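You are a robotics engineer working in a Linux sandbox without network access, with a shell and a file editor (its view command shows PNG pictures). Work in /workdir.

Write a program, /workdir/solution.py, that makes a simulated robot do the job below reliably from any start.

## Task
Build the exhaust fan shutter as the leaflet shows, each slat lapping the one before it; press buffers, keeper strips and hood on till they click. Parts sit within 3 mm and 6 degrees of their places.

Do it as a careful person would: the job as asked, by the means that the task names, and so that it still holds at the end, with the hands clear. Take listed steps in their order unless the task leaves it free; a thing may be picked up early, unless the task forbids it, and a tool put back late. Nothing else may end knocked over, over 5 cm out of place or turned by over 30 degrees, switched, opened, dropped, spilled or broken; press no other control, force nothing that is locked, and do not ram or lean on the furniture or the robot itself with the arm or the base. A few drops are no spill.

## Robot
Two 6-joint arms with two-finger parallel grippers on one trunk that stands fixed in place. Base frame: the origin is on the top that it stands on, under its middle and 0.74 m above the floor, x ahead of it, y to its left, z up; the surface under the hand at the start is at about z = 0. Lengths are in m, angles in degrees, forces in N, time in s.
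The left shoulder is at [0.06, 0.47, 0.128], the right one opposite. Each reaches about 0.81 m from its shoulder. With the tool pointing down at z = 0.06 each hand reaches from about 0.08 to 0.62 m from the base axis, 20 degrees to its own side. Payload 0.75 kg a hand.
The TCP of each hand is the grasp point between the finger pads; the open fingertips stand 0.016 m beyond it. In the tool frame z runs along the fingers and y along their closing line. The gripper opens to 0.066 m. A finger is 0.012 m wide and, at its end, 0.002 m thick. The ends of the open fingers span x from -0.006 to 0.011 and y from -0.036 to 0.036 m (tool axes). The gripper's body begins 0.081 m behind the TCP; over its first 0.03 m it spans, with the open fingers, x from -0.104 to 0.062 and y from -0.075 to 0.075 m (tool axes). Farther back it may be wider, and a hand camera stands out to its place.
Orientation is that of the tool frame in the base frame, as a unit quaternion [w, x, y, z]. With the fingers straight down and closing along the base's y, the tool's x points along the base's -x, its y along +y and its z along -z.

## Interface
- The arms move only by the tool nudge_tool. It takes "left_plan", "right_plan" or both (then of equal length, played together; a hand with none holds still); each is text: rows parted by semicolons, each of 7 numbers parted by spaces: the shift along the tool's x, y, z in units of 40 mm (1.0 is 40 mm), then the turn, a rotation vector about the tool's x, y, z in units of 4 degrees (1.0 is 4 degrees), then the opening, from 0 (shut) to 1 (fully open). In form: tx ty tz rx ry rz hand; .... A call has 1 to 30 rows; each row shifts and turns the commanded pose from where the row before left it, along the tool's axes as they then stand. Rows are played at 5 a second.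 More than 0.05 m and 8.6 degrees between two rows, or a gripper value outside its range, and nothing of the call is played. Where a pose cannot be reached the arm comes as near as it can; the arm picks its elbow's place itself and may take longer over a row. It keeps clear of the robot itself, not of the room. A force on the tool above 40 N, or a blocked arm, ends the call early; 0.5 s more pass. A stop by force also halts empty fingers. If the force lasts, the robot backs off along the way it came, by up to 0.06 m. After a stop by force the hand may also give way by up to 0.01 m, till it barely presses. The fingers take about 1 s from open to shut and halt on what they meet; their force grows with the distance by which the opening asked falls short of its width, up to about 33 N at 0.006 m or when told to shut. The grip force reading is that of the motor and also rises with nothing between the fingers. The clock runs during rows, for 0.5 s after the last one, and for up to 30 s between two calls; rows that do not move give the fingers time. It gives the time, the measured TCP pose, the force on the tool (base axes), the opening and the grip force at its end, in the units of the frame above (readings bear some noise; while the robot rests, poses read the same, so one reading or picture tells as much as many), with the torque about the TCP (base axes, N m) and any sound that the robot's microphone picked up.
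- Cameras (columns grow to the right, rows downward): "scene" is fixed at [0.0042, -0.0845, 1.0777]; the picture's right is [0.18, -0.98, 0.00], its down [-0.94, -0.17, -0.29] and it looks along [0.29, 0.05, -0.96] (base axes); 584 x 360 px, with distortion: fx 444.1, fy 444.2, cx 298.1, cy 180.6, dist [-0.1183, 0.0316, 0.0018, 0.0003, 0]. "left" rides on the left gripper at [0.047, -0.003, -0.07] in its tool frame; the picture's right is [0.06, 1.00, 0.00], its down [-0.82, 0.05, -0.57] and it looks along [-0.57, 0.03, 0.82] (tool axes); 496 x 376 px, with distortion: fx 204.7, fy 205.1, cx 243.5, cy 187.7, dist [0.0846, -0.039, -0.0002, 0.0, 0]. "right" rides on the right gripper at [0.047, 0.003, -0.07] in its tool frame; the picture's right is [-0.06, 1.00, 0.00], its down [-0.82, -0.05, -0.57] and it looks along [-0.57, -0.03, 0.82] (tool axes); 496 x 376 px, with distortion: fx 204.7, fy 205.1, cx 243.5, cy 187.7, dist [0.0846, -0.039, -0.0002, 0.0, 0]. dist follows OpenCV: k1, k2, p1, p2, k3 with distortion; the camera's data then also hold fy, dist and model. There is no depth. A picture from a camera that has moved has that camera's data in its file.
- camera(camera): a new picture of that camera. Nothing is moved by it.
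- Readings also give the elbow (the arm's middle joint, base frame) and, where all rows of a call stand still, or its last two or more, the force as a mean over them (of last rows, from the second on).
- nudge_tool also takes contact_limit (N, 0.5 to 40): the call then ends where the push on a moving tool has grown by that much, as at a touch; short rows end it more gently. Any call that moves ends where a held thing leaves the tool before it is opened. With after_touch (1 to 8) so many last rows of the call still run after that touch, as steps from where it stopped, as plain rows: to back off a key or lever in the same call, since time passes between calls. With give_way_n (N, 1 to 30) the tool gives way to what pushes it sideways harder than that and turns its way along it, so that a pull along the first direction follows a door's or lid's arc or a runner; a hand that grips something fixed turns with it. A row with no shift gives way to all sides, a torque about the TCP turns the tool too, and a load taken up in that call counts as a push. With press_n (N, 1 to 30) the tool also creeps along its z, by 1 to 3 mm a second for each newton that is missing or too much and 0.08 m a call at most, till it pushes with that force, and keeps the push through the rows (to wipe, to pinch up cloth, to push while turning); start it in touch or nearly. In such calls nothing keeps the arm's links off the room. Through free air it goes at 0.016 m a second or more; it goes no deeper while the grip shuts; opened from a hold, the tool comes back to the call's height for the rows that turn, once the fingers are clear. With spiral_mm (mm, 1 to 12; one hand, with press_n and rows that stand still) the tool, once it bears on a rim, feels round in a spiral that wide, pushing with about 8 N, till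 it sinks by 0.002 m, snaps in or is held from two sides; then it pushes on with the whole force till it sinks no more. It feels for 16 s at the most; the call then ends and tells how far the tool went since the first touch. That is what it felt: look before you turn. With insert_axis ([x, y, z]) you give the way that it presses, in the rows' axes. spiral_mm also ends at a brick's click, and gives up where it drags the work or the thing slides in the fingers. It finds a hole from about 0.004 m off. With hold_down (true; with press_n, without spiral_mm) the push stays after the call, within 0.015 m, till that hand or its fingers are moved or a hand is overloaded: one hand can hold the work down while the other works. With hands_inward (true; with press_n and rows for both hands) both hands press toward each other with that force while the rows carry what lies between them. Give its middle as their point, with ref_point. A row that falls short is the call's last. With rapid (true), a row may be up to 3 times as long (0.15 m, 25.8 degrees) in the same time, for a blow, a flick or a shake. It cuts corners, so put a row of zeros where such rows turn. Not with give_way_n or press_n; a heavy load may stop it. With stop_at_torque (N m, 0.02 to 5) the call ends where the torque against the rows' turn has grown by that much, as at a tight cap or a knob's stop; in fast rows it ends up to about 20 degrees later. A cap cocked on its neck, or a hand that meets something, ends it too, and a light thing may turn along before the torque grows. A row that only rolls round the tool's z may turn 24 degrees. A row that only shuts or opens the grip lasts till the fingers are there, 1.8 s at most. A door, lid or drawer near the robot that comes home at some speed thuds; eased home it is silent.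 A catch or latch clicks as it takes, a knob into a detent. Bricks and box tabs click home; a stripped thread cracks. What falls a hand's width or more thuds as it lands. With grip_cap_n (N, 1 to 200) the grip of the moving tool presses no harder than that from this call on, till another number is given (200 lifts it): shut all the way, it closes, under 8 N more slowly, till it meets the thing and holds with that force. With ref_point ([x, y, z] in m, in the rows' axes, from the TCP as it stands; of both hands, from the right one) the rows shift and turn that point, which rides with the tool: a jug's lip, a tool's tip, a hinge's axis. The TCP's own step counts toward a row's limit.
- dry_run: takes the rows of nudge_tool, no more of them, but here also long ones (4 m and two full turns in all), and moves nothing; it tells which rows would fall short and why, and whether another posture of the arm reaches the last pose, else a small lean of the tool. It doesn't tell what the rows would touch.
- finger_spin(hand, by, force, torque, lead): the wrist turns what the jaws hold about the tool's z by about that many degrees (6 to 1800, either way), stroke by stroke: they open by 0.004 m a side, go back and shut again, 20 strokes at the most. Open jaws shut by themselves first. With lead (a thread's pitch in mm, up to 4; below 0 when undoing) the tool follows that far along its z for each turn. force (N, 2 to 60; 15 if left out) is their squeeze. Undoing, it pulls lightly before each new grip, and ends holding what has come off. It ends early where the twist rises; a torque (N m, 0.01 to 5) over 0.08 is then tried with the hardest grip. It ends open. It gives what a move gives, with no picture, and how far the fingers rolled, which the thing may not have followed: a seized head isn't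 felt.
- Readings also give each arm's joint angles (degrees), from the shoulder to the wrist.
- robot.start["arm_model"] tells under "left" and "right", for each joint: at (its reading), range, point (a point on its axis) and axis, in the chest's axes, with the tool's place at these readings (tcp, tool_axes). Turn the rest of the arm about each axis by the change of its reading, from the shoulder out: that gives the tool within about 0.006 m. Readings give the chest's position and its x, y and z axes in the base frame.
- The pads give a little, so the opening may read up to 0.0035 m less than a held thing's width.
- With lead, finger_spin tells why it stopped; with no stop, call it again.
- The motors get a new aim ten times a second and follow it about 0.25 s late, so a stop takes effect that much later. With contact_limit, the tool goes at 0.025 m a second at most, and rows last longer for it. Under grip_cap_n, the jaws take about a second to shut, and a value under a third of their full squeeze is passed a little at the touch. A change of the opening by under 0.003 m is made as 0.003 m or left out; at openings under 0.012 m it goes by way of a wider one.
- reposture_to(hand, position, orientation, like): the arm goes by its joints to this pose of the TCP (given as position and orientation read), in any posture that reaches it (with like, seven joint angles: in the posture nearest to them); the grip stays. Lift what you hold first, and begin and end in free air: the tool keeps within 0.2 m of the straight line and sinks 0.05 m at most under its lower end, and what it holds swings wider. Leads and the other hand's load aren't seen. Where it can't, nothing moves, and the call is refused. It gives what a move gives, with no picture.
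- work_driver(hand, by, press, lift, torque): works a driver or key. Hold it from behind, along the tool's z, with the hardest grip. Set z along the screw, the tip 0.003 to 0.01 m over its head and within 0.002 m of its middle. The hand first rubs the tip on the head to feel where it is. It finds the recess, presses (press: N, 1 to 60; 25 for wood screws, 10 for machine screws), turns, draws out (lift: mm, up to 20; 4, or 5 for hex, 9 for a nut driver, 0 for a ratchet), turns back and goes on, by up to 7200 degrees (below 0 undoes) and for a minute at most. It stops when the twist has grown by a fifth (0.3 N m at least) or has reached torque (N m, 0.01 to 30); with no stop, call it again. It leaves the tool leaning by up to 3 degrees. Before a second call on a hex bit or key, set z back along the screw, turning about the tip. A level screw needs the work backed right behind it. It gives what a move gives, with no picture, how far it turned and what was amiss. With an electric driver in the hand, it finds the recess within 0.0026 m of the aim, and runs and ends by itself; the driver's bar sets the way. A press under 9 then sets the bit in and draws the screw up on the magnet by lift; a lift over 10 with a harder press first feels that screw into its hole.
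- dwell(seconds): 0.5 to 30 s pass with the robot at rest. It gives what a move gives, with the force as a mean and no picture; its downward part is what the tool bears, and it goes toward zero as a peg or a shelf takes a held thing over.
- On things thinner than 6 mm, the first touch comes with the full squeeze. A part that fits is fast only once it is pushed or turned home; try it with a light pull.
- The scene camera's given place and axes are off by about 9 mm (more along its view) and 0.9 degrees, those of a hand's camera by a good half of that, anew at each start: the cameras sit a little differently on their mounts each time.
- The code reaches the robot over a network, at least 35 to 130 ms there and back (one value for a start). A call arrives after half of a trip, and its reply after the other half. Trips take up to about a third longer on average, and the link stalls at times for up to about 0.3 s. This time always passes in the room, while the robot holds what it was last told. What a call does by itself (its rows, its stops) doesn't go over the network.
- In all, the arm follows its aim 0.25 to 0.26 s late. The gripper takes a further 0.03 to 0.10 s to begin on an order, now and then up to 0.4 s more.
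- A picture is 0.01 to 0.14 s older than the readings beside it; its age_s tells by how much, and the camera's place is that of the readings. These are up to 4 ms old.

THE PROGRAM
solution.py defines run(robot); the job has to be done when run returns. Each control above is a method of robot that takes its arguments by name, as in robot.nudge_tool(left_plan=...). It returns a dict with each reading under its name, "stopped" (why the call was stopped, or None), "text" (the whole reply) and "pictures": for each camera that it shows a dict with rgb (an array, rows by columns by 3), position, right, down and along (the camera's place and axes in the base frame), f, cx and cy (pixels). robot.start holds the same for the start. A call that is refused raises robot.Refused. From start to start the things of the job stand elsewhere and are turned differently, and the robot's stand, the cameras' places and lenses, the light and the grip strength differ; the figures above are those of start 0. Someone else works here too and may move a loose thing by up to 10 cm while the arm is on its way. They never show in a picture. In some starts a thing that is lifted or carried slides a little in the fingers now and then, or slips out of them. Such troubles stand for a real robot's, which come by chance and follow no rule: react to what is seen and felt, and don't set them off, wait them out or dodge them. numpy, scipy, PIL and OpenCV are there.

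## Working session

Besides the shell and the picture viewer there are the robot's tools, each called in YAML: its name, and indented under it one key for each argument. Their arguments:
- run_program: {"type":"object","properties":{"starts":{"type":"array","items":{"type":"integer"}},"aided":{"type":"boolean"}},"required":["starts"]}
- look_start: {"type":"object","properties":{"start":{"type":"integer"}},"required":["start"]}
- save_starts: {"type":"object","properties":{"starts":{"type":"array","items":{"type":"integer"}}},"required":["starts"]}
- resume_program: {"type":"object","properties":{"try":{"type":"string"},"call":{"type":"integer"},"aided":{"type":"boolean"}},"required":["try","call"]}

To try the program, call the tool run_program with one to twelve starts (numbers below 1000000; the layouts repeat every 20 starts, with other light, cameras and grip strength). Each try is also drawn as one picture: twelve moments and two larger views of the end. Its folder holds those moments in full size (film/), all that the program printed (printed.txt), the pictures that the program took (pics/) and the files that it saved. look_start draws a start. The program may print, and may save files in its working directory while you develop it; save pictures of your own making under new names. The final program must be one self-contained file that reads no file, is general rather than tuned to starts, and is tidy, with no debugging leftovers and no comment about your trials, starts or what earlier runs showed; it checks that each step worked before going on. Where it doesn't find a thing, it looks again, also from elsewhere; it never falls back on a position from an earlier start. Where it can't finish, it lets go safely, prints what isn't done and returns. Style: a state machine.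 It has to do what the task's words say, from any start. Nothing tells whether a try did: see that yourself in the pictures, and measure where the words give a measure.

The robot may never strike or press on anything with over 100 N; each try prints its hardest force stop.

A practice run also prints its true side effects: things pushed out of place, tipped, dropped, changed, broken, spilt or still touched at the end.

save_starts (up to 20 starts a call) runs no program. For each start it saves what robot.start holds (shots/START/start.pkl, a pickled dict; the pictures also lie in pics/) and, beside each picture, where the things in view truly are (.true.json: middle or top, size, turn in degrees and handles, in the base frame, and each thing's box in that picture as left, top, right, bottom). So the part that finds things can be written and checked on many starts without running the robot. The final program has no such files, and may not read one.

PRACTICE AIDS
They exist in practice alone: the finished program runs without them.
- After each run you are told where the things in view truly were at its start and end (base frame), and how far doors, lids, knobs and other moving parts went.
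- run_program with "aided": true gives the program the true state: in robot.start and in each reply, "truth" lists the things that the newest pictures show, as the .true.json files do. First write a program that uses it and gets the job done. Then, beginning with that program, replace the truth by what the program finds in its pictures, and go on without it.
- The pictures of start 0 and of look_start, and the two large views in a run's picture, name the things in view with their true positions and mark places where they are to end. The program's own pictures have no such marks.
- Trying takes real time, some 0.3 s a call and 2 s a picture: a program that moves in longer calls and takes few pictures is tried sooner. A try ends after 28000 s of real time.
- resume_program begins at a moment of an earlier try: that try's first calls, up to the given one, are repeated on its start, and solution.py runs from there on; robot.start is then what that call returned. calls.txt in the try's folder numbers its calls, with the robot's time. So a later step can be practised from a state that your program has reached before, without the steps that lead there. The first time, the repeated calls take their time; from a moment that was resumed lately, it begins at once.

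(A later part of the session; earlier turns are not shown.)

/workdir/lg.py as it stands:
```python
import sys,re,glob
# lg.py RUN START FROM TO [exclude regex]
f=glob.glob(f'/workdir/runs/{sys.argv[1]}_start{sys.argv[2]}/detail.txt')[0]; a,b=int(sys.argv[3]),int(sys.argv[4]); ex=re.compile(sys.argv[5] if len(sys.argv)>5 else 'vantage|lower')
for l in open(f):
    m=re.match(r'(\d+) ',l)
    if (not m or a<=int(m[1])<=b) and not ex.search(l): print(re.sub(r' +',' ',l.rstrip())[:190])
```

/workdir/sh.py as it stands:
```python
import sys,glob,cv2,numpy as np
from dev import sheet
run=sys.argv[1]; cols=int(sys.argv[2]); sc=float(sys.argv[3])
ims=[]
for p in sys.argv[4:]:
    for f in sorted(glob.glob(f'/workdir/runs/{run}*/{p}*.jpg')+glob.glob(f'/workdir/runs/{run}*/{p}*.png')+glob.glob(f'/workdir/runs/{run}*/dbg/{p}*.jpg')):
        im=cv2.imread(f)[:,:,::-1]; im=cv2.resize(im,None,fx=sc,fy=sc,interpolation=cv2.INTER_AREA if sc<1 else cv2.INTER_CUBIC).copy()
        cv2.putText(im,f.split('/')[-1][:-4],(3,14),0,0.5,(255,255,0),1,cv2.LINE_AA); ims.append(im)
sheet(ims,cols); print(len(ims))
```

View /workdir/v/m.png

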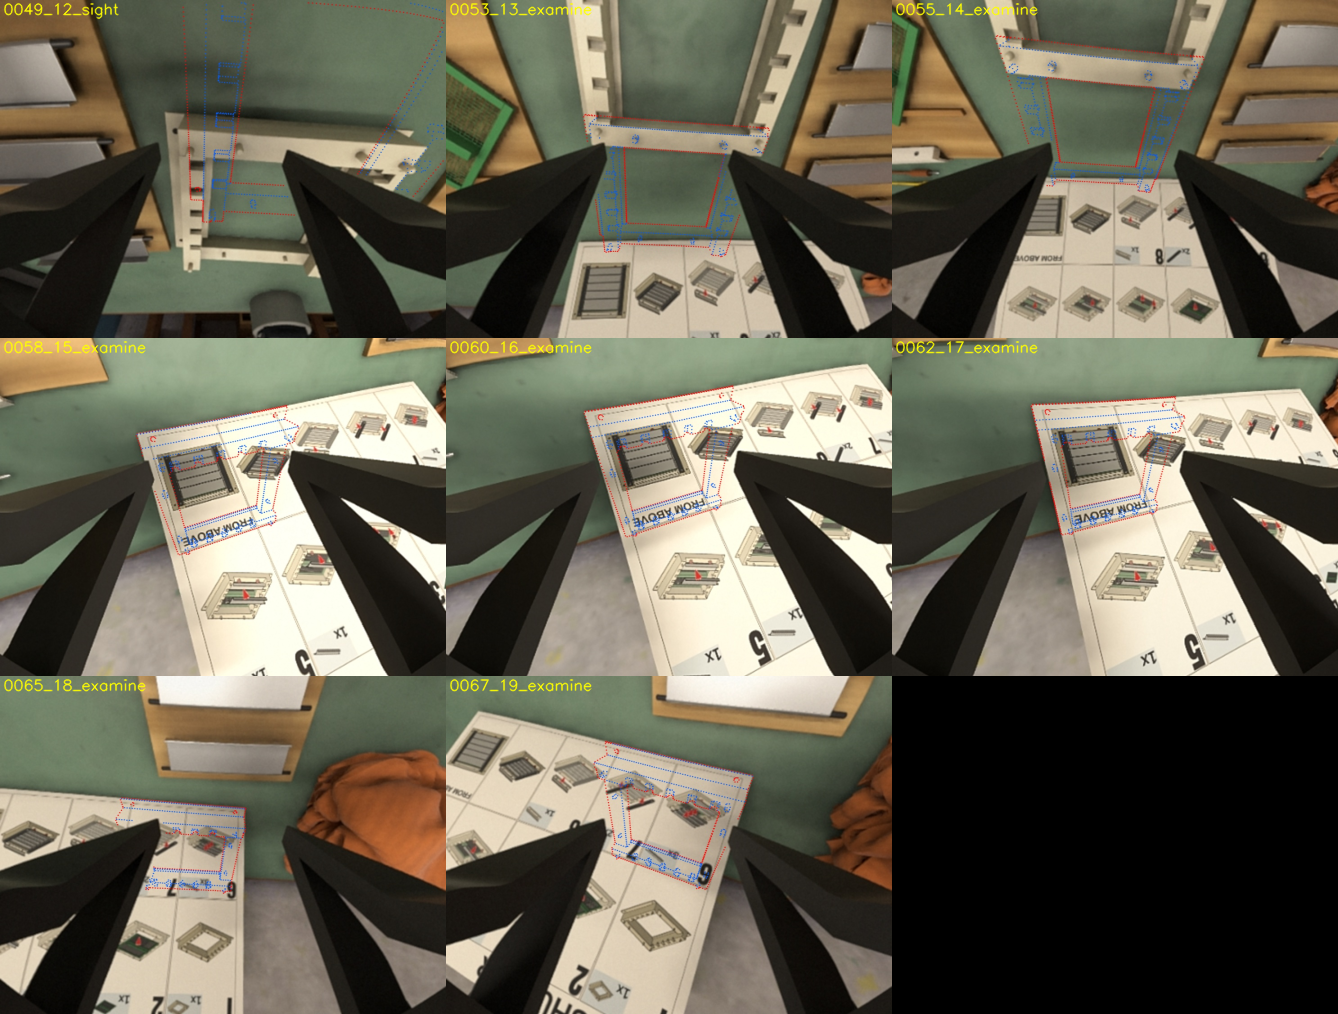

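```bash
cd /workdir; python lg.py 025 10 164 200 'vantage|sight frame|leads'; tail -3 runs/025_start10/printed.txt; python sh.py 025_start10 2 0.68 0162 0164_*exam 0166 0182
```

```text
164 examine hood 0.823 90 [62. 54. 72. 64. 85. 64. 63. 62.] W0.85 m0.92 w0.59 c1.00 s1.9 n210
164 sight hood W0.86 m0.92 w0.59 c1.00 s0.4 n210 [-0.1 0.3 -0.1 0.1 -0. -0. ]
164 check [[-262.2, 188.9, -10.7], [-176.6, 278.8, -10.8]] 126 False
164 STATE pick hood 0 t=383.1 real=635
164 pick right 11.5 1 0.046 -10 12 0.013 sunk 0
166 sight hood W0.88 m0.92 w0.75 c0.94 s0.5 n222 [ 0.2 0.1 0.1 -0.2 -0.2 0. ]
168 lower 24.1 [ 4.61 -0.35 23.65 -0.18 0.46 0.04] F [0.8 0.8 0.1]
169 lower 19.5 [ 4.02 -0.12 19.05 0.04 0.36 -0.02] F [0.8 1.3 0.9]
170 lower 16.5 [ 3.83 -0.29 16.06 0.12 0.29 0.02] F [1.5 1.2 0.6]
171 lower 10.9 [ 1.99 -0.28 10.73 0.3 0.39 -0.25] F [1. 0.7 0.5]
172 lower 7.13 [ 1.73 -0.3 6.91 0.39 0.26 -0.29] F [1.5 0.9 0.8]
173 lower 3.94 [ 1.35 -0.26 3.73 0.62 0.19 -0.19] F [1.9 0.9 0.3]
174 lower 3.15 [ 1.17 -0.43 2.95 1.03 0.07 -0.41] F [2.2 0.9 9.6]
174 PRINT hood, pick: something is in the fingers' way
174 STATE recover hood 0 t=396.3 real=654
176 STATE find hood 0 t=399.2 real=658
178 examine hood 0.84 90 [60. 45. 47. 48. 90. 41. 31. 43.] W0.90 m0.92 w0.80 c1.00 s1.8 n288
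180 examine hood 0.826 90 [70. 60. 73. 67. 92. 67. 65. 65.] W0.92 m0.95 w0.81 c1.00 s1.8 n200
180 sight hood W0.90 m0.91 w0.79 c1.00 s0.3 n288 [ 0. -0.3 0.3 0.1 0.1 -0. ]
180 check [[-261.8, 189.2, -10.7], [-176.2, 279.1, -10.8]] 126 False
180 STATE pick hood 0 t=408.1 real=674
180 pick right 11.6 -1 0.046 -10 -12 0.013 sunk 0
182 sight hood W0.86 m0.88 w0.76 c0.92 s0.7 n227 [ 0.5 -0. 0.3 0.3 -0.1 -0. ]
184 lower 30.2 [ 7.48 0.58 29.31 0.08 -0.04 -0.2 ] F [0.3 0. 0.9]
185 lower 25 [ 4.97 -0.57 24.48 -0.07 0.24 -0.2 ] F [1.2 0.6 0.6]
186 lower 21.8 [ 4.37 -0.56 21.36 -0.02 0.14 -0.34] F [ 0.7 -0.5 -0.1]
187 lower 17.9 [ 3.95 0.05 17.47 0.35 -0.24 0.09] F [ 0.7 -0.2 1.1]
188 lower 14.1 [ 2.62 -0.14 13.85 0.33 -0.36 0.05] F [-0.1 0.5 0.8]
189 lower 7.48 [ 0.82 0. 7.49 0.67 -0.43 -0.47] F [1.2 0. 0.8]
190 lower 3.6 [-0.17 -0.25 3.73 0.82 -0.13 0.15] F [ 0.5 -0.5 0.4]
191 lower 3.16 [ 0.07 -0.15 3.23 0.81 -0.09 -0. ] F [-3.1 -1.5 6.9]
191 PRINT hood, pick: something is in the fingers' way
191 STATE recover hood 0 t=426.7 real=702
174 hood, pick: something is in the fingers' way
191 hood, pick: something is in the fingers' way
end: seated 0 calls 191 t 426.7 real 702 cpu 66 MB 254
4
```

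View /workdir/v/m.png

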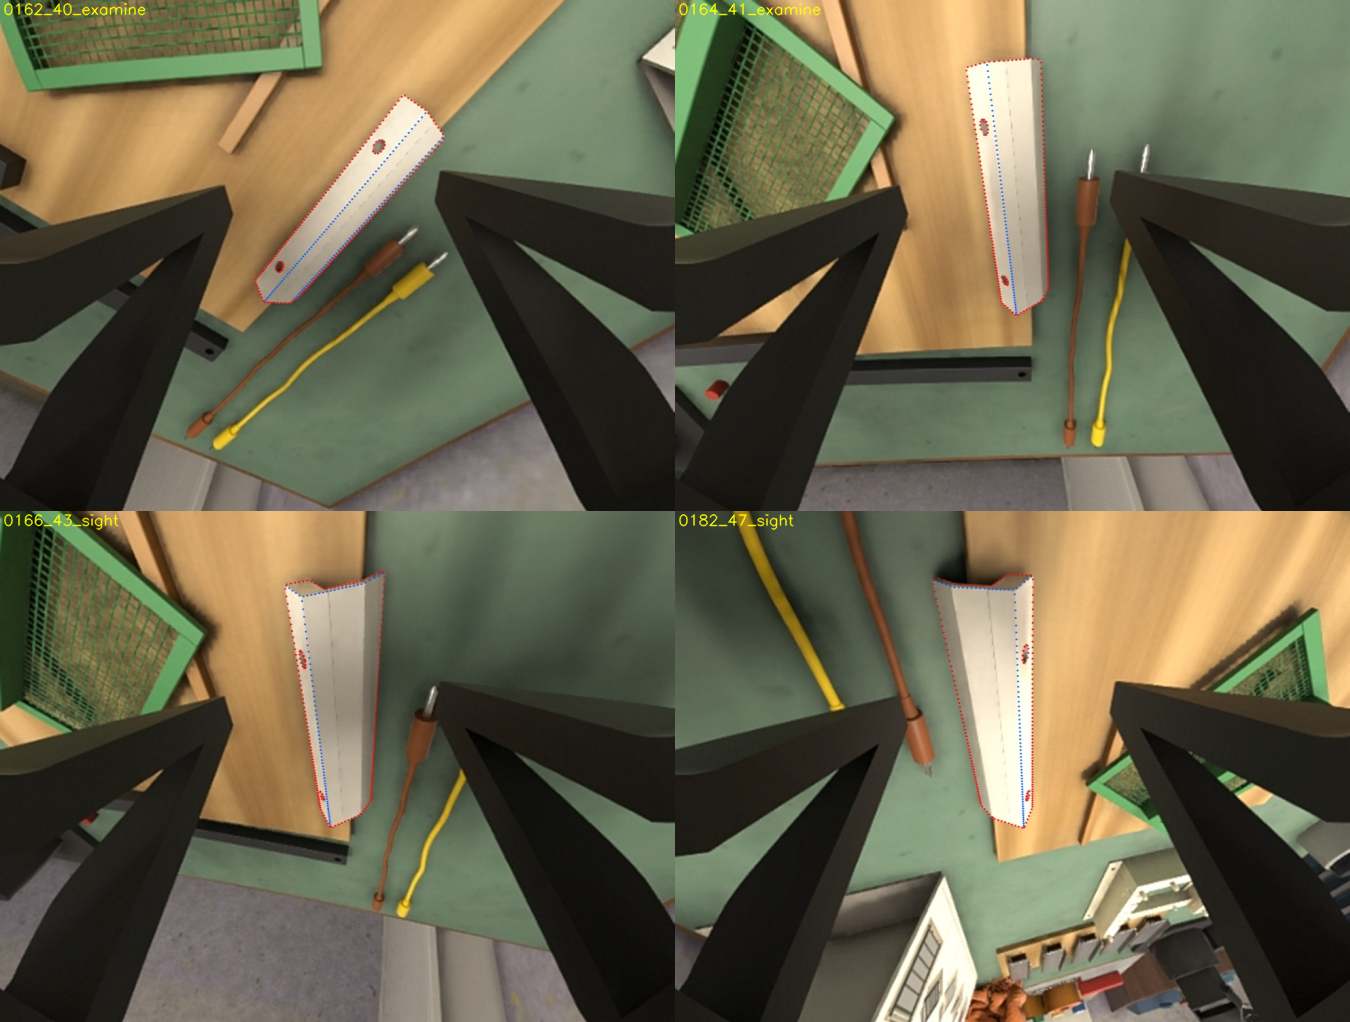

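```bash
cd /workdir; python lg.py 025 12 40 400 'vantage|lower|sight frame|leads|examine frame' | head -90; echo ======; python lg.py 025 17 40 400 'vantage|lower|leads|examine frame' | head -90
```

```text
46 STATE pick frame 0 t=98.9 real=158
46 pick left 1.59 1 0 0 0 0.013 sunk 0
64 grip 20 20
66 held W0.79 m0.77 w0.62 c0.99 s0.3 n357 [ 0.4 -0.3 -0.4 0.4 -0.8 0.1]
66 STATE route frame 0 t=135.6 real=220
66 route 0.0889 12.1
66 STATE set_down frame 0 t=135.6 real=220
79 STATE find frame 0 t=165.7 real=274
84 STATE calibrate frame 0 t=183.6 real=305
93 STATE find hood 0 t=201.4 real=335
95 examine hood 0.707 168 [46. 44. 45. 42. 35. 39. 35. 41.] W0.46 m0.45 w0.27 c0.72 s2.1 n226
97 examine hood 0.357 168 [50. 47. 32. 35. 31. 31. 34. 29.] W0.50 m0.60 w0.23 c0.61 s2.0 n254
99 examine hood 0.624 144 [75. 58. 95. 92. 69. 88. 75. 72.] W0.95 m0.98 w0.98 c1.00 s3.7 n112
102 examine hood 0.714 144 [55. 56. 94. 93. 88. 88. 78. 78.] W0.94 m0.97 w0.94 c1.00 s3.1 n146
102 sight hood W0.93 m0.95 w0.90 c1.00 s2.6 n152 [-0.2 0.7 -1.8 -2. -0.1 0.1]
102 check [[-221.3, 195.7, -28.6], [-205.0, 247.4, -27.1]] 73.5 False
102 STATE pick hood 0 t=226.9 real=376
102 pick right 9.23 -1 0.046 0 0 0.013 sunk 0.00369
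105 sight hood W0.83 m0.87 w0.72 c0.93 s2.1 n202 [-0.6 0.4 -0.7 -0.7 1.7 0.2]
115 grip 34 37.6
117 held W0.70 m0.70 w0.51 c0.90 s0.9 n211 [-1.5 -0.8 -3.6 11.7 -7.5 0.8]
117 STATE route hood 0 t=251.8 real=420
117 route inf 8.66
117 STATE hand_over hood 0 t=251.8 real=420
117 meeting 0.953 (array([[-1. , 0. , 0. , 0.25], [ 0. , -0.79, 0.61, 0.16], [ 0. , 0.61, 0.79, 0.13], [ 0. , 0. , 0. , 1. ]]), array([[ 1. , 0. , 0. , 0.03], [ 0. , -1. , 0. , 0. ], [ 0. , 
119 held W0.75 m0.74 w0.51 c1.00 s0.6 n170 [ 0.1 -0.1 0.5 -0.1 -0.2 -0.3]
122 sight hood W0.62 m0.67 w0.23 c0.99 s2.9 n198 [ 1.3 7.4 -3. 3.7 -2.9 2.9]
127 grip 22.2 18
127 PRINT hood, hand_over: the fingers did not close on it as they should
127 STATE recover hood 0 t=272.0 real=464
132 STATE route hood 0 t=280.6 real=479
132 route inf 8.68
132 STATE hand_over hood 0 t=280.6 real=479
132 meeting 1.16 (array([[-1. , -0. , -0. , 0.25], [ 0. , -0.79, 0.62, -0.08], [-0. , 0.62, 0.79, 0.13], [ 0. , 0. , 0. , 1. ]]), array([[ 1. , 0. , 0. , 0.03], [ 0. , -1. , 0. , 0. ], [ 0. 
134 held W0.70 m0.72 w0.50 c0.91 s1.7 n208 [-0.5 1. 0. 1.8 0.3 -1. ]
137 sight hood W0.60 m0.65 w0.26 c1.00 s3.9 n243 [ 2.4 10.8 9.7 -1.5 -4.3 2.4]
143 grip 20.7 18
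147 held W0.47 m0.44 w0.08 c0.97 s2.0 n280 [ 1.7 -2.2 -1.1 -1.1 2.5 -3. ]
147 slid W0.57 m0.59 w0.13 c0.99 s0.4 n302 [ 6.6 -5. -4.9 -2.7 -7.6 4.2]
147 PRINT hood, hand_over: it does not sit in the fingers as it should
147 STATE recover hood 0 t=306.9 real=534
149 STATE set_down hood 0 t=310.8 real=541
149 parking 2.31 [[-1. 0. 0. 0.21] [ 0. 1. 0. 0.38] [ 0. 0. -1. 0.02] [ 0. 0. 0. 1. ]]
155 STATE find hood 0 t=322.7 real=566
160 examine hood 0.373 90 [37. 37. 36. 38. 43. 42. 38. 38.] W0.43 m0.31 w0.19 c0.95 s2.2 n144
161 ! stopped in row 16 (right hand): the force on the tool passed its limit at 42 N (the readings are from after the stop); the commanded pose is now the measured one stopped in row 16 (rig
161 PRINT hood, find: the right arm was stopped: stopped in row 16 (right hand): the force on the tool passed its limit at 42 N (the readings are from after the stop); the commanded pose is 
161 STATE recover hood 0 t=341.6 real=598
163 STATE find hood 0 t=344.6 real=602
166 examine hood 0.506 90 [64. 52. 60. 62. 56. 60. 60. 54.] W0.64 m0.61 w0.37 c1.00 s1.5 n116
168 examine hood 0.507 90 [48. 47. 48. 55. 47. 45. 47. 43.] W0.55 m0.61 w0.10 c0.98 s2.9 n173
170 examine hood 0.47 90 [53. 46. 56. 55. 53. 53. 46. 52.] W0.55 m0.52 w0.21 c0.98 s2.2 n142
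173 examine hood 0.461 90 [53. 48. 62. 67. 61. 61. 56. 60.] W0.67 m0.67 w0.42 c1.00 s3.0 n115
176 examine hood 0.518 90 [56. 63. 73. 73. 72. 71. 69. 71.] W0.73 m0.69 w0.63 c0.96 s2.2 n95
178 examine hood 0.492 90 [62. 55. 67. 65. 51. 67. 60. 57.] W0.65 m0.67 w0.34 c1.00 s2.7 n157
178 sight hood W0.57 m0.53 w0.32 c1.00 s3.1 n115 [-0.6 0.2 -6.8 -2.2 1.1 -0.2]
178 sight hood W0.61 m0.53 w0.42 c1.00 s2.5 n149 [-3.1 -0.9 -2.8 0.4 0. 0.3]
178 check [[-297.2, -165.0, -6.9], [-207.1, -254.6, -15.7]] 90.5 False
178 STATE pick hood 0 t=385.7 real=672
178 pick left 37 1 0.046 0 12 0.013 sunk 0
180 sight hood W0.57 m0.57 w0.29 c0.98 s3.6 n188 [ 0.5 -3.4 -4.6 -1.9 -0. -1.1]
180 PRINT hood, pick: it is not where it was
180 STATE recover hood 0 t=392.3 real=683
======
41 sight frame W0.93 m0.92 w0.89 c1.00 s0.5 n652 [-0.9 -0.7 -0.6 0. 0.3 0.1]
43 sight frame W0.91 m0.90 w0.86 c0.99 s0.5 n820 [ 0. 0.7 0.4 -0.1 0.1 0.1]
45 sight frame W0.91 m0.91 w0.83 c1.00 s0.6 n733 [ 0.2 -0. -0.2 0. -0.2 0.1]
45 STATE pick frame 0 t=97.2 real=141
45 pick left 1.5 1 0 0 0 0.013 sunk 0
48 sight frame W0.20 m0.23 w0.08 c0.50 s4.7 n450 [6.6 6.7 2.6 0.1 0. 0.3]
48 PRINT frame, pick: it is not where it was
48 STATE recover frame 0 t=109.5 real=160
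50 STATE find frame 0 t=113.4 real=165
54 sight frame W0.94 m0.93 w0.90 c1.00 s0.7 n586 [-0.3 -0. -0.1 -0.1 -0.1 -0.2]
54 STATE calibrate frame 0 t=121.9 real=181
56 sight frame W0.91 m0.91 w0.86 c0.97 s0.3 n668 [-0.1 0.1 -0.2 -0. -0. 0. ]
58 sight frame W0.92 m0.92 w0.86 c0.96 s0.4 n775 [ 0.2 -0. 0.3 -0.1 -0. 0. ]
60 sight frame W0.92 m0.92 w0.87 c0.98 s0.5 n783 [ 0.1 0.4 0.2 0.1 -0.1 0.1]
63 sight frame W0.92 m0.91 w0.88 c0.98 s0.8 n719 [0.4 0.3 0.4 0. 0. 0. ]
67 sight frame W0.89 m0.88 w0.81 c1.00 s0.7 n708 [ 0.5 -0.3 -0.3 0. -0. -0.1]
69 sight frame W0.92 m0.91 w0.87 c1.00 s0.4 n593 [-0. -0.5 0. -0. 0. 0. ]
71 sight frame W0.93 m0.92 w0.87 c1.00 s0.5 n703 [ 0.7 -0.6 -0.2 -0.2 -0. -0. ]
73 sight frame W0.91 m0.91 w0.84 c1.00 s0.4 n572 [ 0.4 -0.1 -0.2 -0.1 -0.1 -0. ]
73 STATE pick frame 0 t=177.5 real=261
73 pick left 0.776 1 0 0 0 0.013 sunk 0
76 sight frame W0.93 m0.93 w0.89 c1.00 s1.6 n306 [ 0.5 0.1 -0.3 0.2 0.1 0.3]
89 grip 21.6 21.9
91 held W0.77 m0.86 w0.50 c0.88 s0.8 n194 [-0.2 -0.8 -2. -1.2 1. 0.1]
91 STATE route frame 0 t=207.3 real=307
91 route 0.655 12.1
91 STATE set_down frame 0 t=207.3 real=307
101 STATE find frame 0 t=227.8 real=341
105 sight frame W0.89 m0.89 w0.79 c0.97 s0.2 n700 [-0.1 0.1 0.1 0. 0. 0. ]
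105 STATE calibrate frame 0 t=238.9 real=360
107 sight frame W0.91 m0.91 w0.85 c0.97 s0.6 n856 [ 0.3 0.3 0.2 0.1 -0. 0.1]
109 sight frame W0.92 m0.92 w0.87 c0.96 s0.5 n771 [ 0.1 -0.1 -0.1 0. -0.1 0.1]
112 sight frame W0.93 m0.93 w0.87 c1.00 s0.4 n760 [-0. 0.4 0.1 0. 0.1 0. ]
114 sight frame W0.92 m0.92 w0.86 c0.99 s0.7 n718 [-0.3 -0.3 -0.3 -0.1 0.1 0. ]
114 STATE find hood 0 t=254.1 real=385
116 examine hood 0.683 0 [47. 50. 50. 34. 46. 29. 31. 45.] W0.50 m0.64 w0.16 c0.62 s2.9 n215
118 examine hood 0.299 0 [46. 49. 35. 34. 29. 32. 32. 33.] W0.49 m0.61 w0.26 c0.54 s2.0 n252
120 examine hood 0.682 96 [46. 28. 86. 98. 58. 69. 59. 55.] W0.98 m0.99 w0.98 c1.00 s2.1 n226
122 examine hood 0.694 96 [52. 51. 91. 97. 73. 93. 72. 71.] W0.97 m0.98 w0.96 c1.00 s2.1 n145
122 sight hood W0.98 m0.98 w0.96 c1.00 s1.0 n144 [-0.5 -0.2 -1. 0.1 0.6 0. ]
122 check [[-290.5, 208.2, -22.6], [-186.8, 119.4, -16.8]] 86.6 False
122 STATE pick hood 0 t=276.3 real=420
122 pick right 9.24 -1 0.046 0 0 0.013 sunk 0
124 sight hood W0.91 m0.94 w0.77 c1.00 s0.5 n150 [ 0.1 0.2 -0.4 -0. 0. -0. ]
134 grip 35 36.6
136 held W0.95 m0.95 w0.90 c1.00 s0.4 n166 [ 0.7 0.1 -1.4 -0.4 3. 0.6]
136 STATE route hood 0 t=294.0 real=448
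136 route inf 8.61
136 STATE hand_over hood 0 t=294.0 real=448
136 meeting 1.45 (array([[-1. , -0.03, -0.03, 0.25], [ 0. , -0.73, 0.69, 0.16], [-0.04, 0.69, 0.73, 0.13], [ 0. , 0. , 0. , 1. ]]), array([[ 1. , 0. , 0. , 0.03], [ 0. , -1. , 0. , 0. ], [ 0
139 held W0.93 m0.94 w0.86 c1.00 s0.4 n166 [-0. -0.1 0.2 -0.5 -0. -0.1]
142 sight hood W0.83 m0.90 w0.78 c0.74 s0.6 n205 [ 0.5 -1.1 -2.6 0.5 -0.2 -0. ]
145 grip 16.8 18
150 held W0.73 m0.78 w0.54 c0.84 s1.3 n291 [-0.6 2.1 1.5 0.1 0.3 0.6]
150 STATE route hood 0 t=329.6 real=517
150 route 1.89 12
150 STATE insert hood 0 t=329.6 real=518
152 held W0.83 m0.83 w0.66 c0.99 s0.1 n295 [-0.2 0.1 0.1 0.1 -0. -0. ]
152 sight frame W0.84 m0.88 w0.68 c0.94 s0.7 n381 [ 0.1 0.3 -0.2 -0.1 -0. -0.1]
152 off [[-0.0, -32.9, 29.1], [-0.0, -32.4, 29.3]]
159 held W0.79 m0.80 w0.56 c0.99 s1.1 n297 [-0.1 0.5 0.3 0.9 0.2 -0.1]
159 sight frame W0.64 m0.77 w0.43 c0.63 s1.4 n207 [-0.1 0.2 0.1 -0.2 0.1 -0. ]
159 sight frame W0.64 m0.74 w0.43 c0.64 s1.3 n206 [-0.1 0.3 0. -0.3 0.1 0.1]
159 sight frame W0.64 m0.75 w0.44 c0.64 s1.2 n206 [-0.1 0.3 0. -0.3 0.1 0.1]
159 PRINT hood, insert: the frame is not where it was
159 STATE recover hood 0 t=342.2 real=543
161 STATE set_down hood 0 t=347.8 real=552
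161 parking 1.8 [[ 0. 1. 0. 0.14] [ 1. -0. 0. 0.31] [ 0. 0. -1. 0.02] [ 0. 0. 0. 1. ]]
172 STATE find hood 0 t=365.2 real=581
177 examine hood 0.468 90 [62. 56. 59. 58. 59. 63. 59. 55.] W0.63 m0.63 w0.41 c0.97 s3.5 n98
179 examine hood 0.514 90 [53. 46. 49. 54. 49. 50. 44. 37.] W0.53 m0.48 w0.16 c1.00 s1.1 n165
181 examine hood 0.479 90 [56. 50. 52. 52. 54. 50. 52. 54.] W0.56 m0.49 w0.28 c1.00 s1.7 n132
183 examine hood 0.544 174 [60. 60. 57. 53. 52. 53. 53. 54.] W0.60 m0.54 w0.45 c0.96 s2.9 n167
186 examine hood 0.445 174 [57. 55. 66. 64. 58. 57. 64. 62.] W0.66 m0.72 w0.52 c0.86 s4.1 n138
188 examine hood 0.284 174 [63. 56. 62. 74. 62. 68. 64. 56.] W0.74 m0.74 w0.70 c0.89 s2.9 n127
188 sight hood W0.55 m0.58 w0.52 c0.93 s6.5 n137 [-0.1 9.1 -6.3 -8.2 -3.5 -1.2]
188 sight hood W0.53 m0.50 w0.36 c1.00 s4.7 n169 [ 4.4 5.2 -0.2 6. -4.4 -1.5]
188 check [[-429.5, 42.0, 4.5], [-250.1, 40.1, -5.3]] 102 False
188 STATE pick hood 0 t=404.8 real=644
188 pick right 32.1 -1 0.046 -28 -12 0.013 sunk 0
190 sight hood W0.37 m0.41 w0.20 c0.91 s6.8 n145 [-3. 10.2 -0.9 4.2 -0.1 2. ]
190 PRINT hood, pick: it is not where it was
190 STATE recover hood 0 t=409.1 real=651
192 STATE find hood 0 t=412.4 real=655
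194 examine hood 0.272 162 [52. 43. 46. 49. 48. 46. 50. 45.] W0.52 m0.51 w0.28 c0.93 s3.8 n146
196 examine hood 0.554 162 [52. 41. 62. 58. 47. 39. 54. 56.] W0.62 m0.69 w0.53 c0.93 s6.0 n126
198 examine hood 0.289 174 [45. 54. 42. 43. 30. 37. 34. 36.] W0.54 m0.60 w0.43 c0.59 s2.4 n175
200 examine hood 0.477 174 [60. 56. 41. 47. 30. 40. 40. 38.] W0.56 m0.64 w0.28 c0.73 s2.0 n292
203 examine hood 0.411 90 [56. 53. 37. 49. 49. 51. 51. 39.] W0.56 m0.51 w0.28 c0.99 s2.5 n174
205 examine hood 0.456 90 [47. 41. 56. 57. 53. 54. 54. 56.] W0.57 m0.58 w0.19 c1.00 s2.4 n102
```

```bash
cd /workdir; python sh.py 025_start12 3 0.45 0099 0102_*exam 0105 0117 0119 0122 0134 0137 0147_*held; cp v/m.png v/m1.png; python sh.py 025_start17 3 0.45 0136 0139 0142 0150 0152_*sight 0159_*held 0159_*sight
```

```text
9
9
```

View /workdir/v/m1.png

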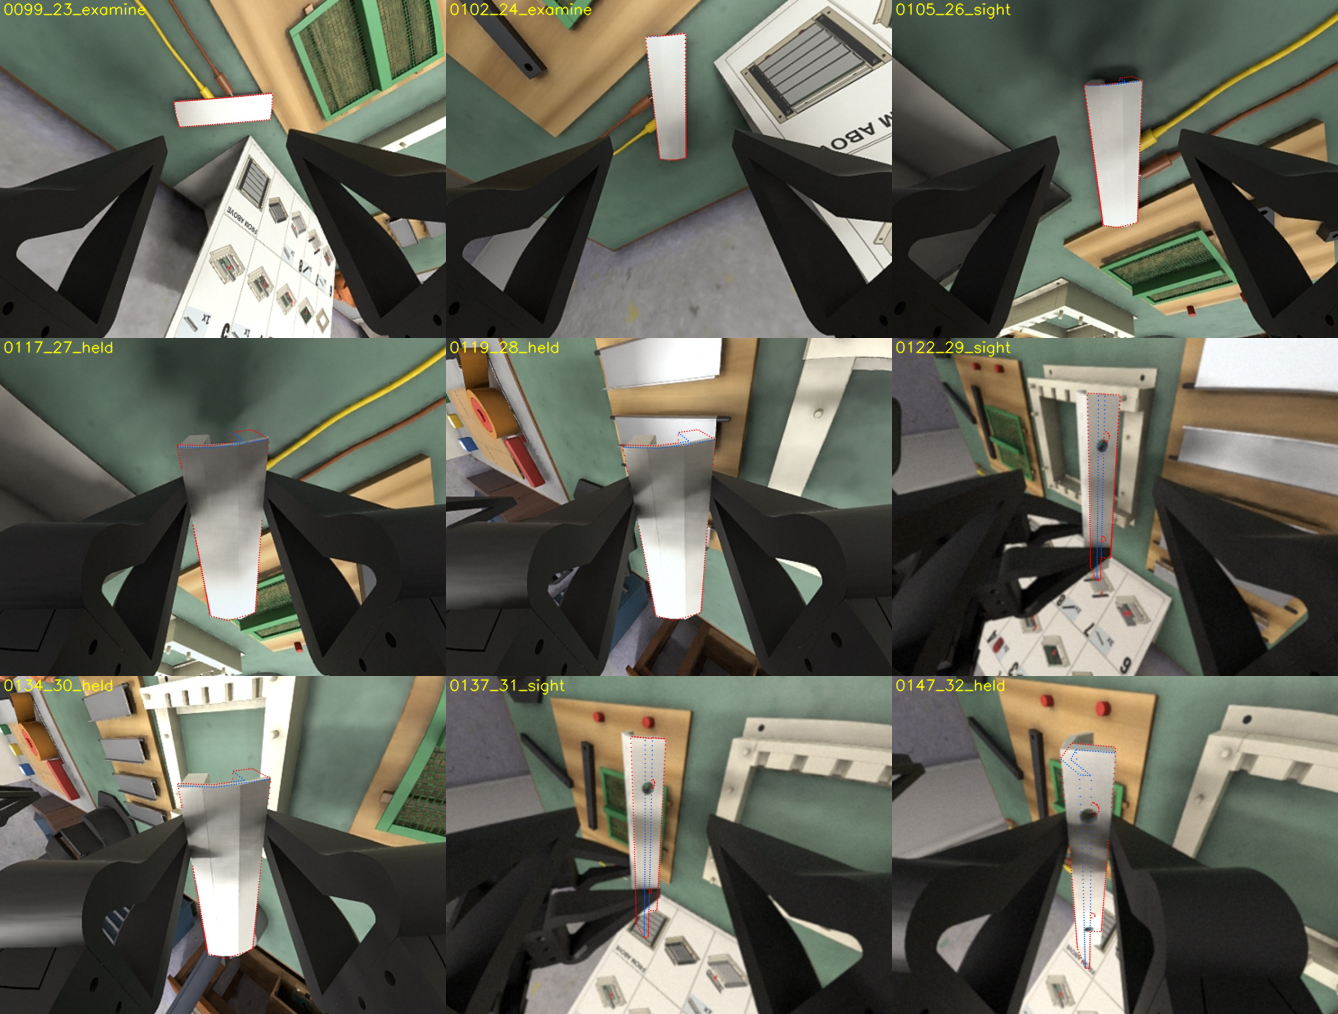

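View /workdir/v/m.png

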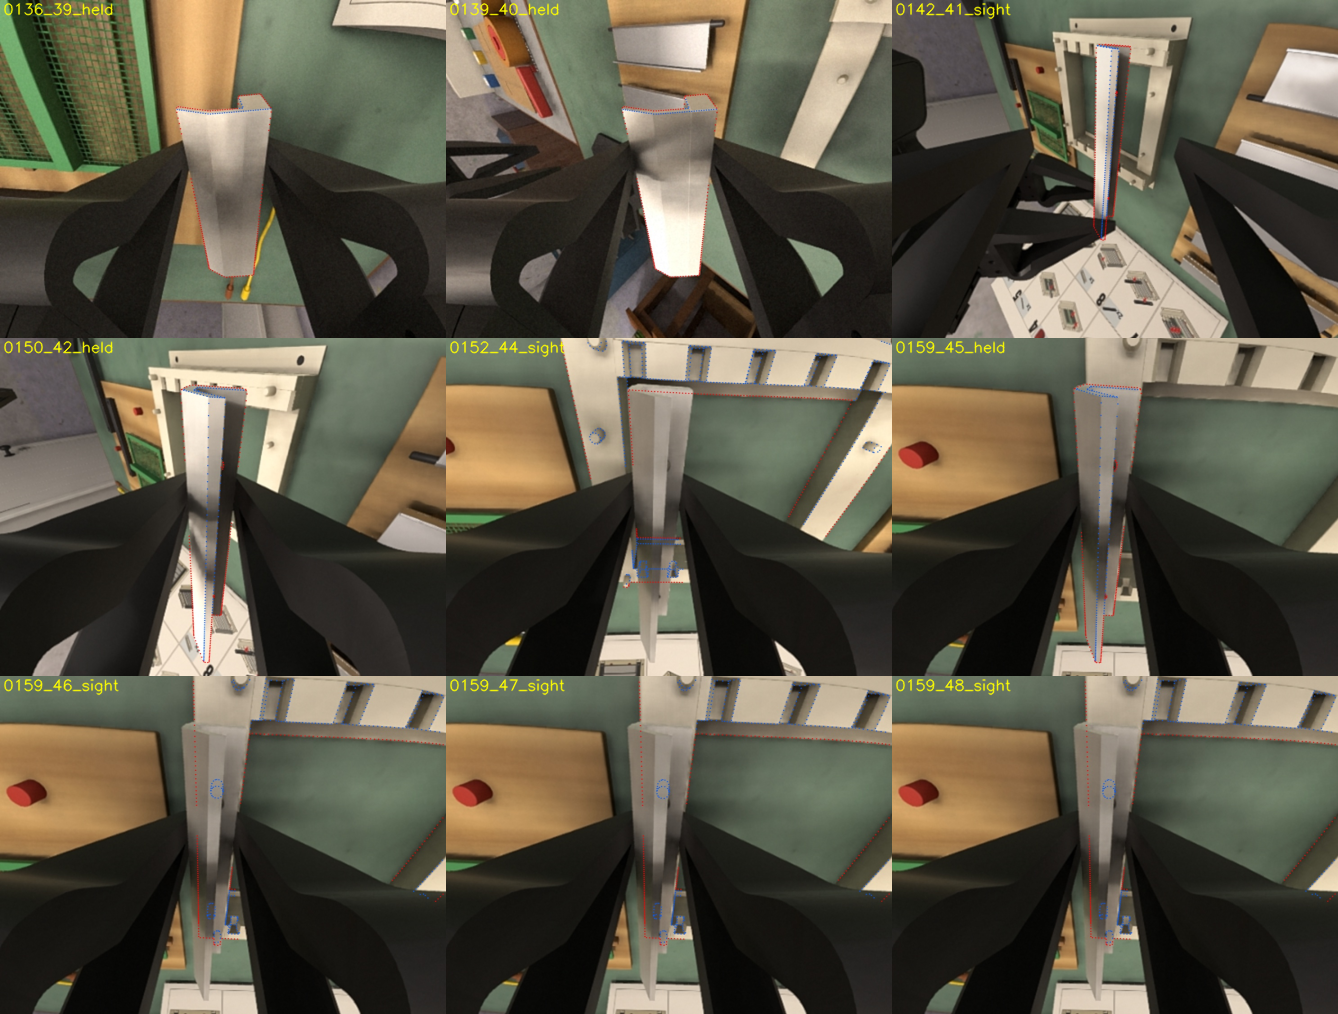

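```bash
cd /workdir; python lg.py 025 14 44 460 'vantage|lower|sight frame|leads|examine frame|STATE|press' | cut -c1-170 | head -90; echo ======; python lg.py 025 18 240 400 'vantage|leads|examine frame|STATE' | cut -c1-150| head -50
```

```text
68 pick right 6.86 -1 -0.02 0 0 0.013 sunk 0
89 grip 21.8 21.9
91 held W0.85 m0.89 w0.64 c0.97 s0.5 n182 [-0.1 -0.8 -0.6 -1.2 -0.2 0. ]
91 route 1.3 12.3
92 ! stopped in row 7 (right hand): the arm was blocked; the commanded pose is now the measured one stopped in row 7 (right hand): the arm was blocked; the commanded pose
92 PRINT frame, set_down: the right arm was stopped: stopped in row 7 (right hand): the arm was blocked; the commanded pose is now the measured one
119 pick left 6.67 -1 0.02 0 0 0.007 sunk 0
137 grip 21.8 21.9
139 held W0.81 m0.82 w0.62 c1.00 s0.6 n239 [ 0.2 -0.5 -1.9 1.1 -1.2 -0.1]
139 route 2.58 12.3
168 examine hood 0.843 90 [61. 88. 50. 48. 51. 54. 37. 49.] W0.88 m0.89 w0.78 c0.97 s0.6 n336
170 examine hood 0.744 90 [60. 97. 45. 38. 43. 44. 45. 42.] W0.97 m0.97 w0.96 c0.99 s0.3 n247
170 sight hood W0.88 m0.90 w0.80 c0.94 s0.8 n336 [ 0.5 0.3 0.6 0.2 -0.1 -0.1]
170 check [[-207.3, 219.8, -24.0], [-117.2, 129.8, -25.0]] 1.03 False
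170 pick right 2.56 1 0.014 0 0 0.013 sunk 0
172 sight hood W0.87 m0.92 w0.66 c1.00 s1.7 n276 [ 0. 0.1 0.4 0.8 0.2 -0. ]
184 grip 17 18.1
186 held W0.82 m0.88 w0.73 c0.79 s0.8 n333 [-0.2 0.9 -0.4 1.4 0.2 -0. ]
186 route 1.23e-44 12.2
188 held W0.92 m0.93 w0.87 c0.98 s1.9 n304 [-0.5 -0. -2.3 -0.6 3. -0.1]
188 off [[0.6, 31.9, 34.0], [0.7, 31.5, 29.7]]
193 held W0.90 m0.89 w0.83 c1.00 s0.3 n305 [ 0.1 -0. -0.2 -0.1 -0.1 0. ]
193 off [[0.1, -0.5, 11.3], [0.1, 0.1, 11.5]]
201 held W0.91 m0.91 w0.83 c1.00 s0.4 n316 [ 0.1 -0. 0.3 -0.1 -1.1 0. ]
201 off [[-0.6, -0.6, 0.3], [-0.6, -0.8, 1.3]]
204 ! None heard: snap
210 seated W0.87 m0.87 w0.77 c1.00 s1.0 n212 [ 0.2 0.1 -0.2 -0.3 -0.9 0.1]
210 check [[0.0, 0.0, 0.0], [0.0, 0.0, 0.0]] 0 True
212 examine buffer 0.812 0 [96. 77. 83. 79. 61.] W0.96 m0.99 w0.99 c0.88 s1.4 n53
214 examine buffer 0.62 0 [95. 80. 80. 81. 79.] W0.95 m0.98 w0.98 c0.90 s1.9 n29
214 sight buffer W0.95 m0.98 w0.97 c0.89 s1.4 n30 [ 1.2 0.8 -1.2 0.2 -1.2 0. ]
216 sight buffer W0.98 m0.99 w0.99 c0.95 s1.3 n42 [ 1.5 0.9 0.3 -0. -0. 0.7]
216 hollow {1: np.float32(-0.02647221)}
216 check [[25.3, 577.0, -21.4]] 0.968 False
216 pick right 2.59 -1 0 28 0 0.013 sunk 0.00246
218 sight buffer W0.98 m0.99 w0.99 c0.97 s1.4 n49 [ 0.2 -0.1 -1.2 -0.8 0.7 1. ]
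224 grip 10.9 12.3
226 held W0.93 m0.96 w0.95 c0.86 s1.3 n34 [-0.1 -0.5 1.8 -0.9 1.7 -0.3]
226 route 0.752 12.2
227 ! stopped in row 24 (right hand): the force on the tool passed its limit at 44 N (the readings are from after the stop); the commanded pose is now the measured one st
227 PRINT buffer, insert: the right arm was stopped: stopped in row 24 (right hand): the force on the tool passed its limit at 44 N (the readings are from after the stop)
229 route 0.752 12.2
231 held W0.61 m0.62 w0.38 c0.93 s3.1 n27 [ 2.6 -3.5 -0.9 2.8 1.6 -0.3]
231 slid W0.86 m0.87 w0.77 c0.95 s0.9 n26 [ 0.3 -0.8 -15.6 -5.8 -5.2 -1.4]
231 PRINT buffer, insert: the frame is not where it was
233 parking 1.99 [[-0.71 0.5 -0.5 0.15] [ 0.41 0.87 0.29 -0.1 ] [ 0.57 0. -0.82 0.03] [ 0. 0. 0. 1. ]]
247 examine buffer 0.805 0 [93. 64. 71. 82. 77.] W0.93 m0.98 w0.98 c0.77 s1.1 n51
249 examine buffer 0.723 0 [98. 66. 71. 70. 69.] W0.98 m0.99 w0.99 c0.97 s1.2 n53
249 sight buffer W0.93 m0.98 w0.98 c0.77 s1.0 n54 [-0.2 1.2 0.8 0.1 -0.1 -0.2]
251 sight buffer W0.97 m0.99 w0.99 c0.91 s0.2 n34 [-0.1 -0.2 0.1 -0. -0. -0.1]
251 hollow {1: np.float32(-0.012998655)}
251 check [[75.5, 214.6, -21.5]] 0.467 False
251 pick right 2.13 1 0 20 0 0.013 sunk 0.00245
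253 sight buffer W0.98 m0.99 w0.99 c0.95 s1.0 n54 [ 0.1 -0.7 0.2 -0.5 0.1 -2. ]
261 grip 10.7 12
263 held W0.95 m0.98 w0.97 c0.89 s1.4 n35 [ 0.9 -0.9 2.1 -1.4 -1.2 -0.1]
263 route 0.954 12.2
265 held W0.93 m0.96 w0.93 c0.88 s1.0 n37 [-0.5 -0.4 0.5 -1.6 1.7 1. ]
265 PRINT buffer, insert: the frame is not where it was
267 parking 3.46 [[-0.8 -0.5 -0.35 0.4 ] [-0.5 0.86 -0.09 -0.32] [ 0.34 0.1 -0.93 0.03] [ 0. 0. 0. 1. ]]
312 pick left 0.0889 1 0 0 0 0.013 sunk 0
330 grip 21.8 21.9
332 held W0.92 m0.91 w0.87 c1.00 s1.2 n42 [ 0.8 -0.2 -2.6 -1.1 -1. 0.3]
332 route 0.0889 12.1
360 examine buffer 0.836 0 [81. 91. 90. 95. 90.] W0.95 m0.98 w0.96 c0.88 s1.0 n63
362 examine buffer 0.819 0 [59. 56. 92. 96. 90.] W0.96 m0.97 w0.95 c0.95 s1.2 n47
362 sight buffer W0.95 m0.97 w0.96 c0.88 s0.4 n63 [-0.3 -0.1 -0.4 -0.2 -0. -0.3]
364 sight buffer W0.92 m0.95 w0.94 c0.86 s0.7 n55 [-0.2 -0.5 -0. -0.4 0. -0.4]
367 sight buffer W0.62 m0.69 w0.60 c0.51 s0.8 n53 [ 0.5 0.2 0.7 0.1 -0. 0.3]
367 hollow {1: np.float32(-0.029967712), -1: np.float32(0.0071501792)}
367 check [[23.6, 241.3, -14.1]] 89.9 False
367 pick right 17.7 1 0 10 0 0.013 sunk 0.00571
369 sight buffer W0.96 m0.97 w0.96 c0.94 s0.9 n65 [ 0.2 0.2 0.9 0.2 -0. 0.1]
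373 PRINT buffer, pick: something is in the fingers' way
======
244 sight frame W0.89 m0.90 w0.78 c0.99 s0.9 n560 [-0.6 -0.3 -0. 0.1 0.2 0.1]
244 seated W0.94 m0.97 w0.95 c0.88 s1.1 n48 [ 0.1 -0.1 -1.3 -0.7 0. -0. ]
244 check [[0.0, 0.0, 0.0]] 0 True
246 examine buffer 0.792 0 [94. 74. 65. 76. 68.] W0.94 m0.96 w0.94 c0.91 s1.2 n63
249 examine buffer 0.827 0 [96. 67. 74. 69. 73.] W0.96 m0.98 w0.97 c0.90 s1.0 n64
249 sight buffer W0.94 m0.96 w0.94 c0.90 s1.3 n63 [-0.1 -1.3 -0.9 -0.1 0. 0.7]
251 sight buffer W0.97 m0.99 w0.99 c0.92 s0.9 n52 [-0.1 0.7 -0.8 0.1 -0.1 -0.4]
251 hollow {1: np.float32(-0.012827601)}
251 check [[121.3, 228.9, -20.7]] 0.215 False
251 pick right 1.93 -1 0 -20 0 0.013 sunk 0.00621
253 sight buffer W0.85 m0.92 w0.86 c0.70 s0.9 n73 [-0.5 0.1 0.9 0.1 -0.3 -0.1]
256 lower 8.99 [ 0.35 0.57 9. -0.07 -0.36 0.38] F [-0.2 -0.5 1.4]
257 lower 8.58 [ 0.33 0.77 8.59 -0.09 -0.35 0.17] F [-1.1 -2.6 8.8]
257 PRINT buffer, pick: something is in the fingers' way
262 examine buffer 0.816 0 [97. 72. 67. 75. 69.] W0.97 m0.98 w0.97 c0.95 s1.1 n64
265 examine buffer 0.814 0 [95. 68. 74. 68. 73.] W0.95 m0.98 w0.97 c0.90 s1.1 n64
265 sight buffer W0.95 m0.97 w0.96 c0.89 s1.1 n64 [ 0.1 0.9 0.9 0.8 -0. 1. ]
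267 sight buffer W0.97 m0.99 w0.99 c0.93 s1.0 n52 [-0.1 0.5 -0.8 0.3 -0.2 0.9]
267 hollow {1: np.float32(-0.024165664)}
267 check [[121.4, 228.9, -20.5]] 0.311 False
267 pick right 2.14 1 0 20 0 0.013 sunk 0.00604
269 sight buffer W0.99 m0.99 w0.99 c0.98 s1.0 n56 [ 0.2 0.2 -0.7 0.1 -0.5 -0.3]
271 lower 10.1 [-0.97 -0.43 10.07 -0.18 0.3 -0.06] F [ 0.4 -1. 3.4]
272 lower 9.87 [-0.65 -0.03 9.87 -0.08 0.09 0.04] F [-1.2 -4.1 11.4]
272 PRINT buffer, pick: something is in the fingers' way
276 examine buffer 0.803 0 [92. 70. 64. 74. 64.] W0.92 m0.98 w0.97 c0.79 s1.1 n66
278 examine buffer 0.823 0 [97. 82. 75. 82. 72.] W0.97 m0.98 w0.98 c0.93 s1.2 n50
278 sight buffer W0.92 m0.98 w0.96 c0.78 s0.5 n62 [-0.4 0.2 0.9 -0.1 -0.2 0.9]
280 sight buffer W0.98 m0.99 w0.98 c0.96 s0.5 n42 [ 0. 0. -0.6 -0.1 -0.1 -0.9]
280 hollow {1: np.float32(-0.029548071)}
280 check [[121.2, 228.9, -20.5]] 0.555 False
280 pick right 2.23 -1 0 20 0 0.013 sunk 0.00608
282 sight buffer W0.97 m0.98 w0.97 c0.98 s2.0 n60 [-0.9 -0.1 -1.3 0.6 1. -0.1]
286 lower 11.2 [-0.6 -1.47 11.25 0.52 -0.26 -0.03] F [ 1.1 3.2 -1.7]
287 lower 9.41 [-0.08 -0.79 9.6 1.15 -0.44 -0.08] F [0.3 2.1 1.9]
288 lower 9.07 [-0.11 -0.72 9.29 1.24 -0.6 -0.37] F [-0.9 -1.4 17. ]
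288 PRINT buffer, pick: something is in the fingers' way
292 examine buffer 0.805 0 [93. 71. 66. 71. 68.] W0.93 m0.96 w0.93 c0.89 s1.1 n64
295 examine buffer 0.826 0 [94. 71. 76. 67. 75.] W0.94 m0.97 w0.94 c0.91 s1.7 n64
295 sight buffer W0.94 m0.97 w0.95 c0.87 s1.1 n65 [-0.7 -0.8 -0.3 -0.4 -0.3 -0.8]
297 sight buffer W0.97 m0.99 w0.99 c0.92 s0.6 n52 [-0.1 -0. -0.6 -0.1 -0.1 -0.3]
297 hollow {1: np.float32(-0.022479437)}
297 check [[120.8, 229.0, -21.0]] 0.478 False
297 pick right 2.34 -1 0 -20 0 0.013 sunk 0.00654
299 sight buffer W0.91 m0.98 w0.97 c0.73 s0.9 n72 [-0.7 0.4 0.6 -0. -0. 0.7]
301 lower 9.12 [-0.82 -0.82 9.13 -0.3 0.11 -0.38] F [-0.5 -1.3 1.4]
302 lower 8.89 [-0.38 -0.58 8.9 -0.19 0.2 -0.21] F [-2.5 -7.6 14.7]
302 PRINT buffer, pick: something is in the fingers' way
```

```bash
cd /workdir; python sh.py 025_start18 3 0.45 0246 0249_*exam 0251_*sight 0253 0269 0282; cp v/m.png v/m1.png; python sh.py 025_start14 3 0.45 0360 0364 0367_*sight 0369 0091 0089; python lg.py 025 14 44 100 'vantage|lower|sight frame|leads|examine frame' | cut -c1-170;python lg.py 025 14 366 380 'vantage'; tail -5 runs/025_start14/printed.txt
```

```text
6
5
45 STATE find frame 0 t=101.7 real=149
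51 STATE calibrate frame 0 t=122.0 real=182
68 STATE pick frame 0 t=173.1 real=257
68 pick right 6.86 -1 -0.02 0 0 0.013 sunk 0
89 grip 21.8 21.9
91 held W0.85 m0.89 w0.64 c0.97 s0.5 n182 [-0.1 -0.8 -0.6 -1.2 -0.2 0. ]
91 STATE route frame 0 t=210.6 real=316
91 route 1.3 12.3
91 STATE set_down frame 0 t=210.6 real=316
92 ! stopped in row 7 (right hand): the arm was blocked; the commanded pose is now the measured one stopped in row 7 (right hand): the arm was blocked; the commanded pose
92 PRINT frame, set_down: the right arm was stopped: stopped in row 7 (right hand): the arm was blocked; the commanded pose is now the measured one
92 STATE recover frame 0 t=218.1 real=330
94 STATE set_down frame 0 t=220.9 real=336
367 sight buffer W0.62 m0.69 w0.60 c0.51 s0.8 n53 [ 0.5 0.2 0.7 0.1 -0. 0.3]
367 hollow {1: np.float32(-0.029967712), -1: np.float32(0.0071501792)}
367 check [[23.6, 241.3, -14.1]] 89.9 False
367 STATE pick buffer 1 t=719.0 real=1245
367 pick right 17.7 1 0 10 0 0.013 sunk 0.00571
369 sight buffer W0.96 m0.97 w0.96 c0.94 s0.9 n65 [ 0.2 0.2 0.9 0.2 -0. 0.1]
371 lower 10.1 [ 0.27 0.27 10.12 0.18 -0.09 0.02] F [0.1 0.2 1. ]
372 lower 7.67 [ 0.41 0.37 7.68 0.08 -0.1 0.01] F [ 0.4 -0.5 6.3]
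373 lower 7.67 [ 0.6 0.55 7.69 0.04 -0.11 -0.34] F [-0.5 -2.4 12.5]
373 PRINT buffer, pick: something is in the fingers' way
373 STATE recover buffer 1 t=729.1 real=1261
227 buffer, insert: the right arm was stopped: stopped in row 24 (right hand): the force on the tool passed its limit at 44 N (the readings are from after the stop); the commanded pose is now the measured one
231 buffer, insert: the frame is not where it was
265 buffer, insert: the frame is not where it was
373 buffer, pick: something is in the fingers' way
end: seated 1 calls 373 t 729.1 real 1261 cpu 104 MB 256
```

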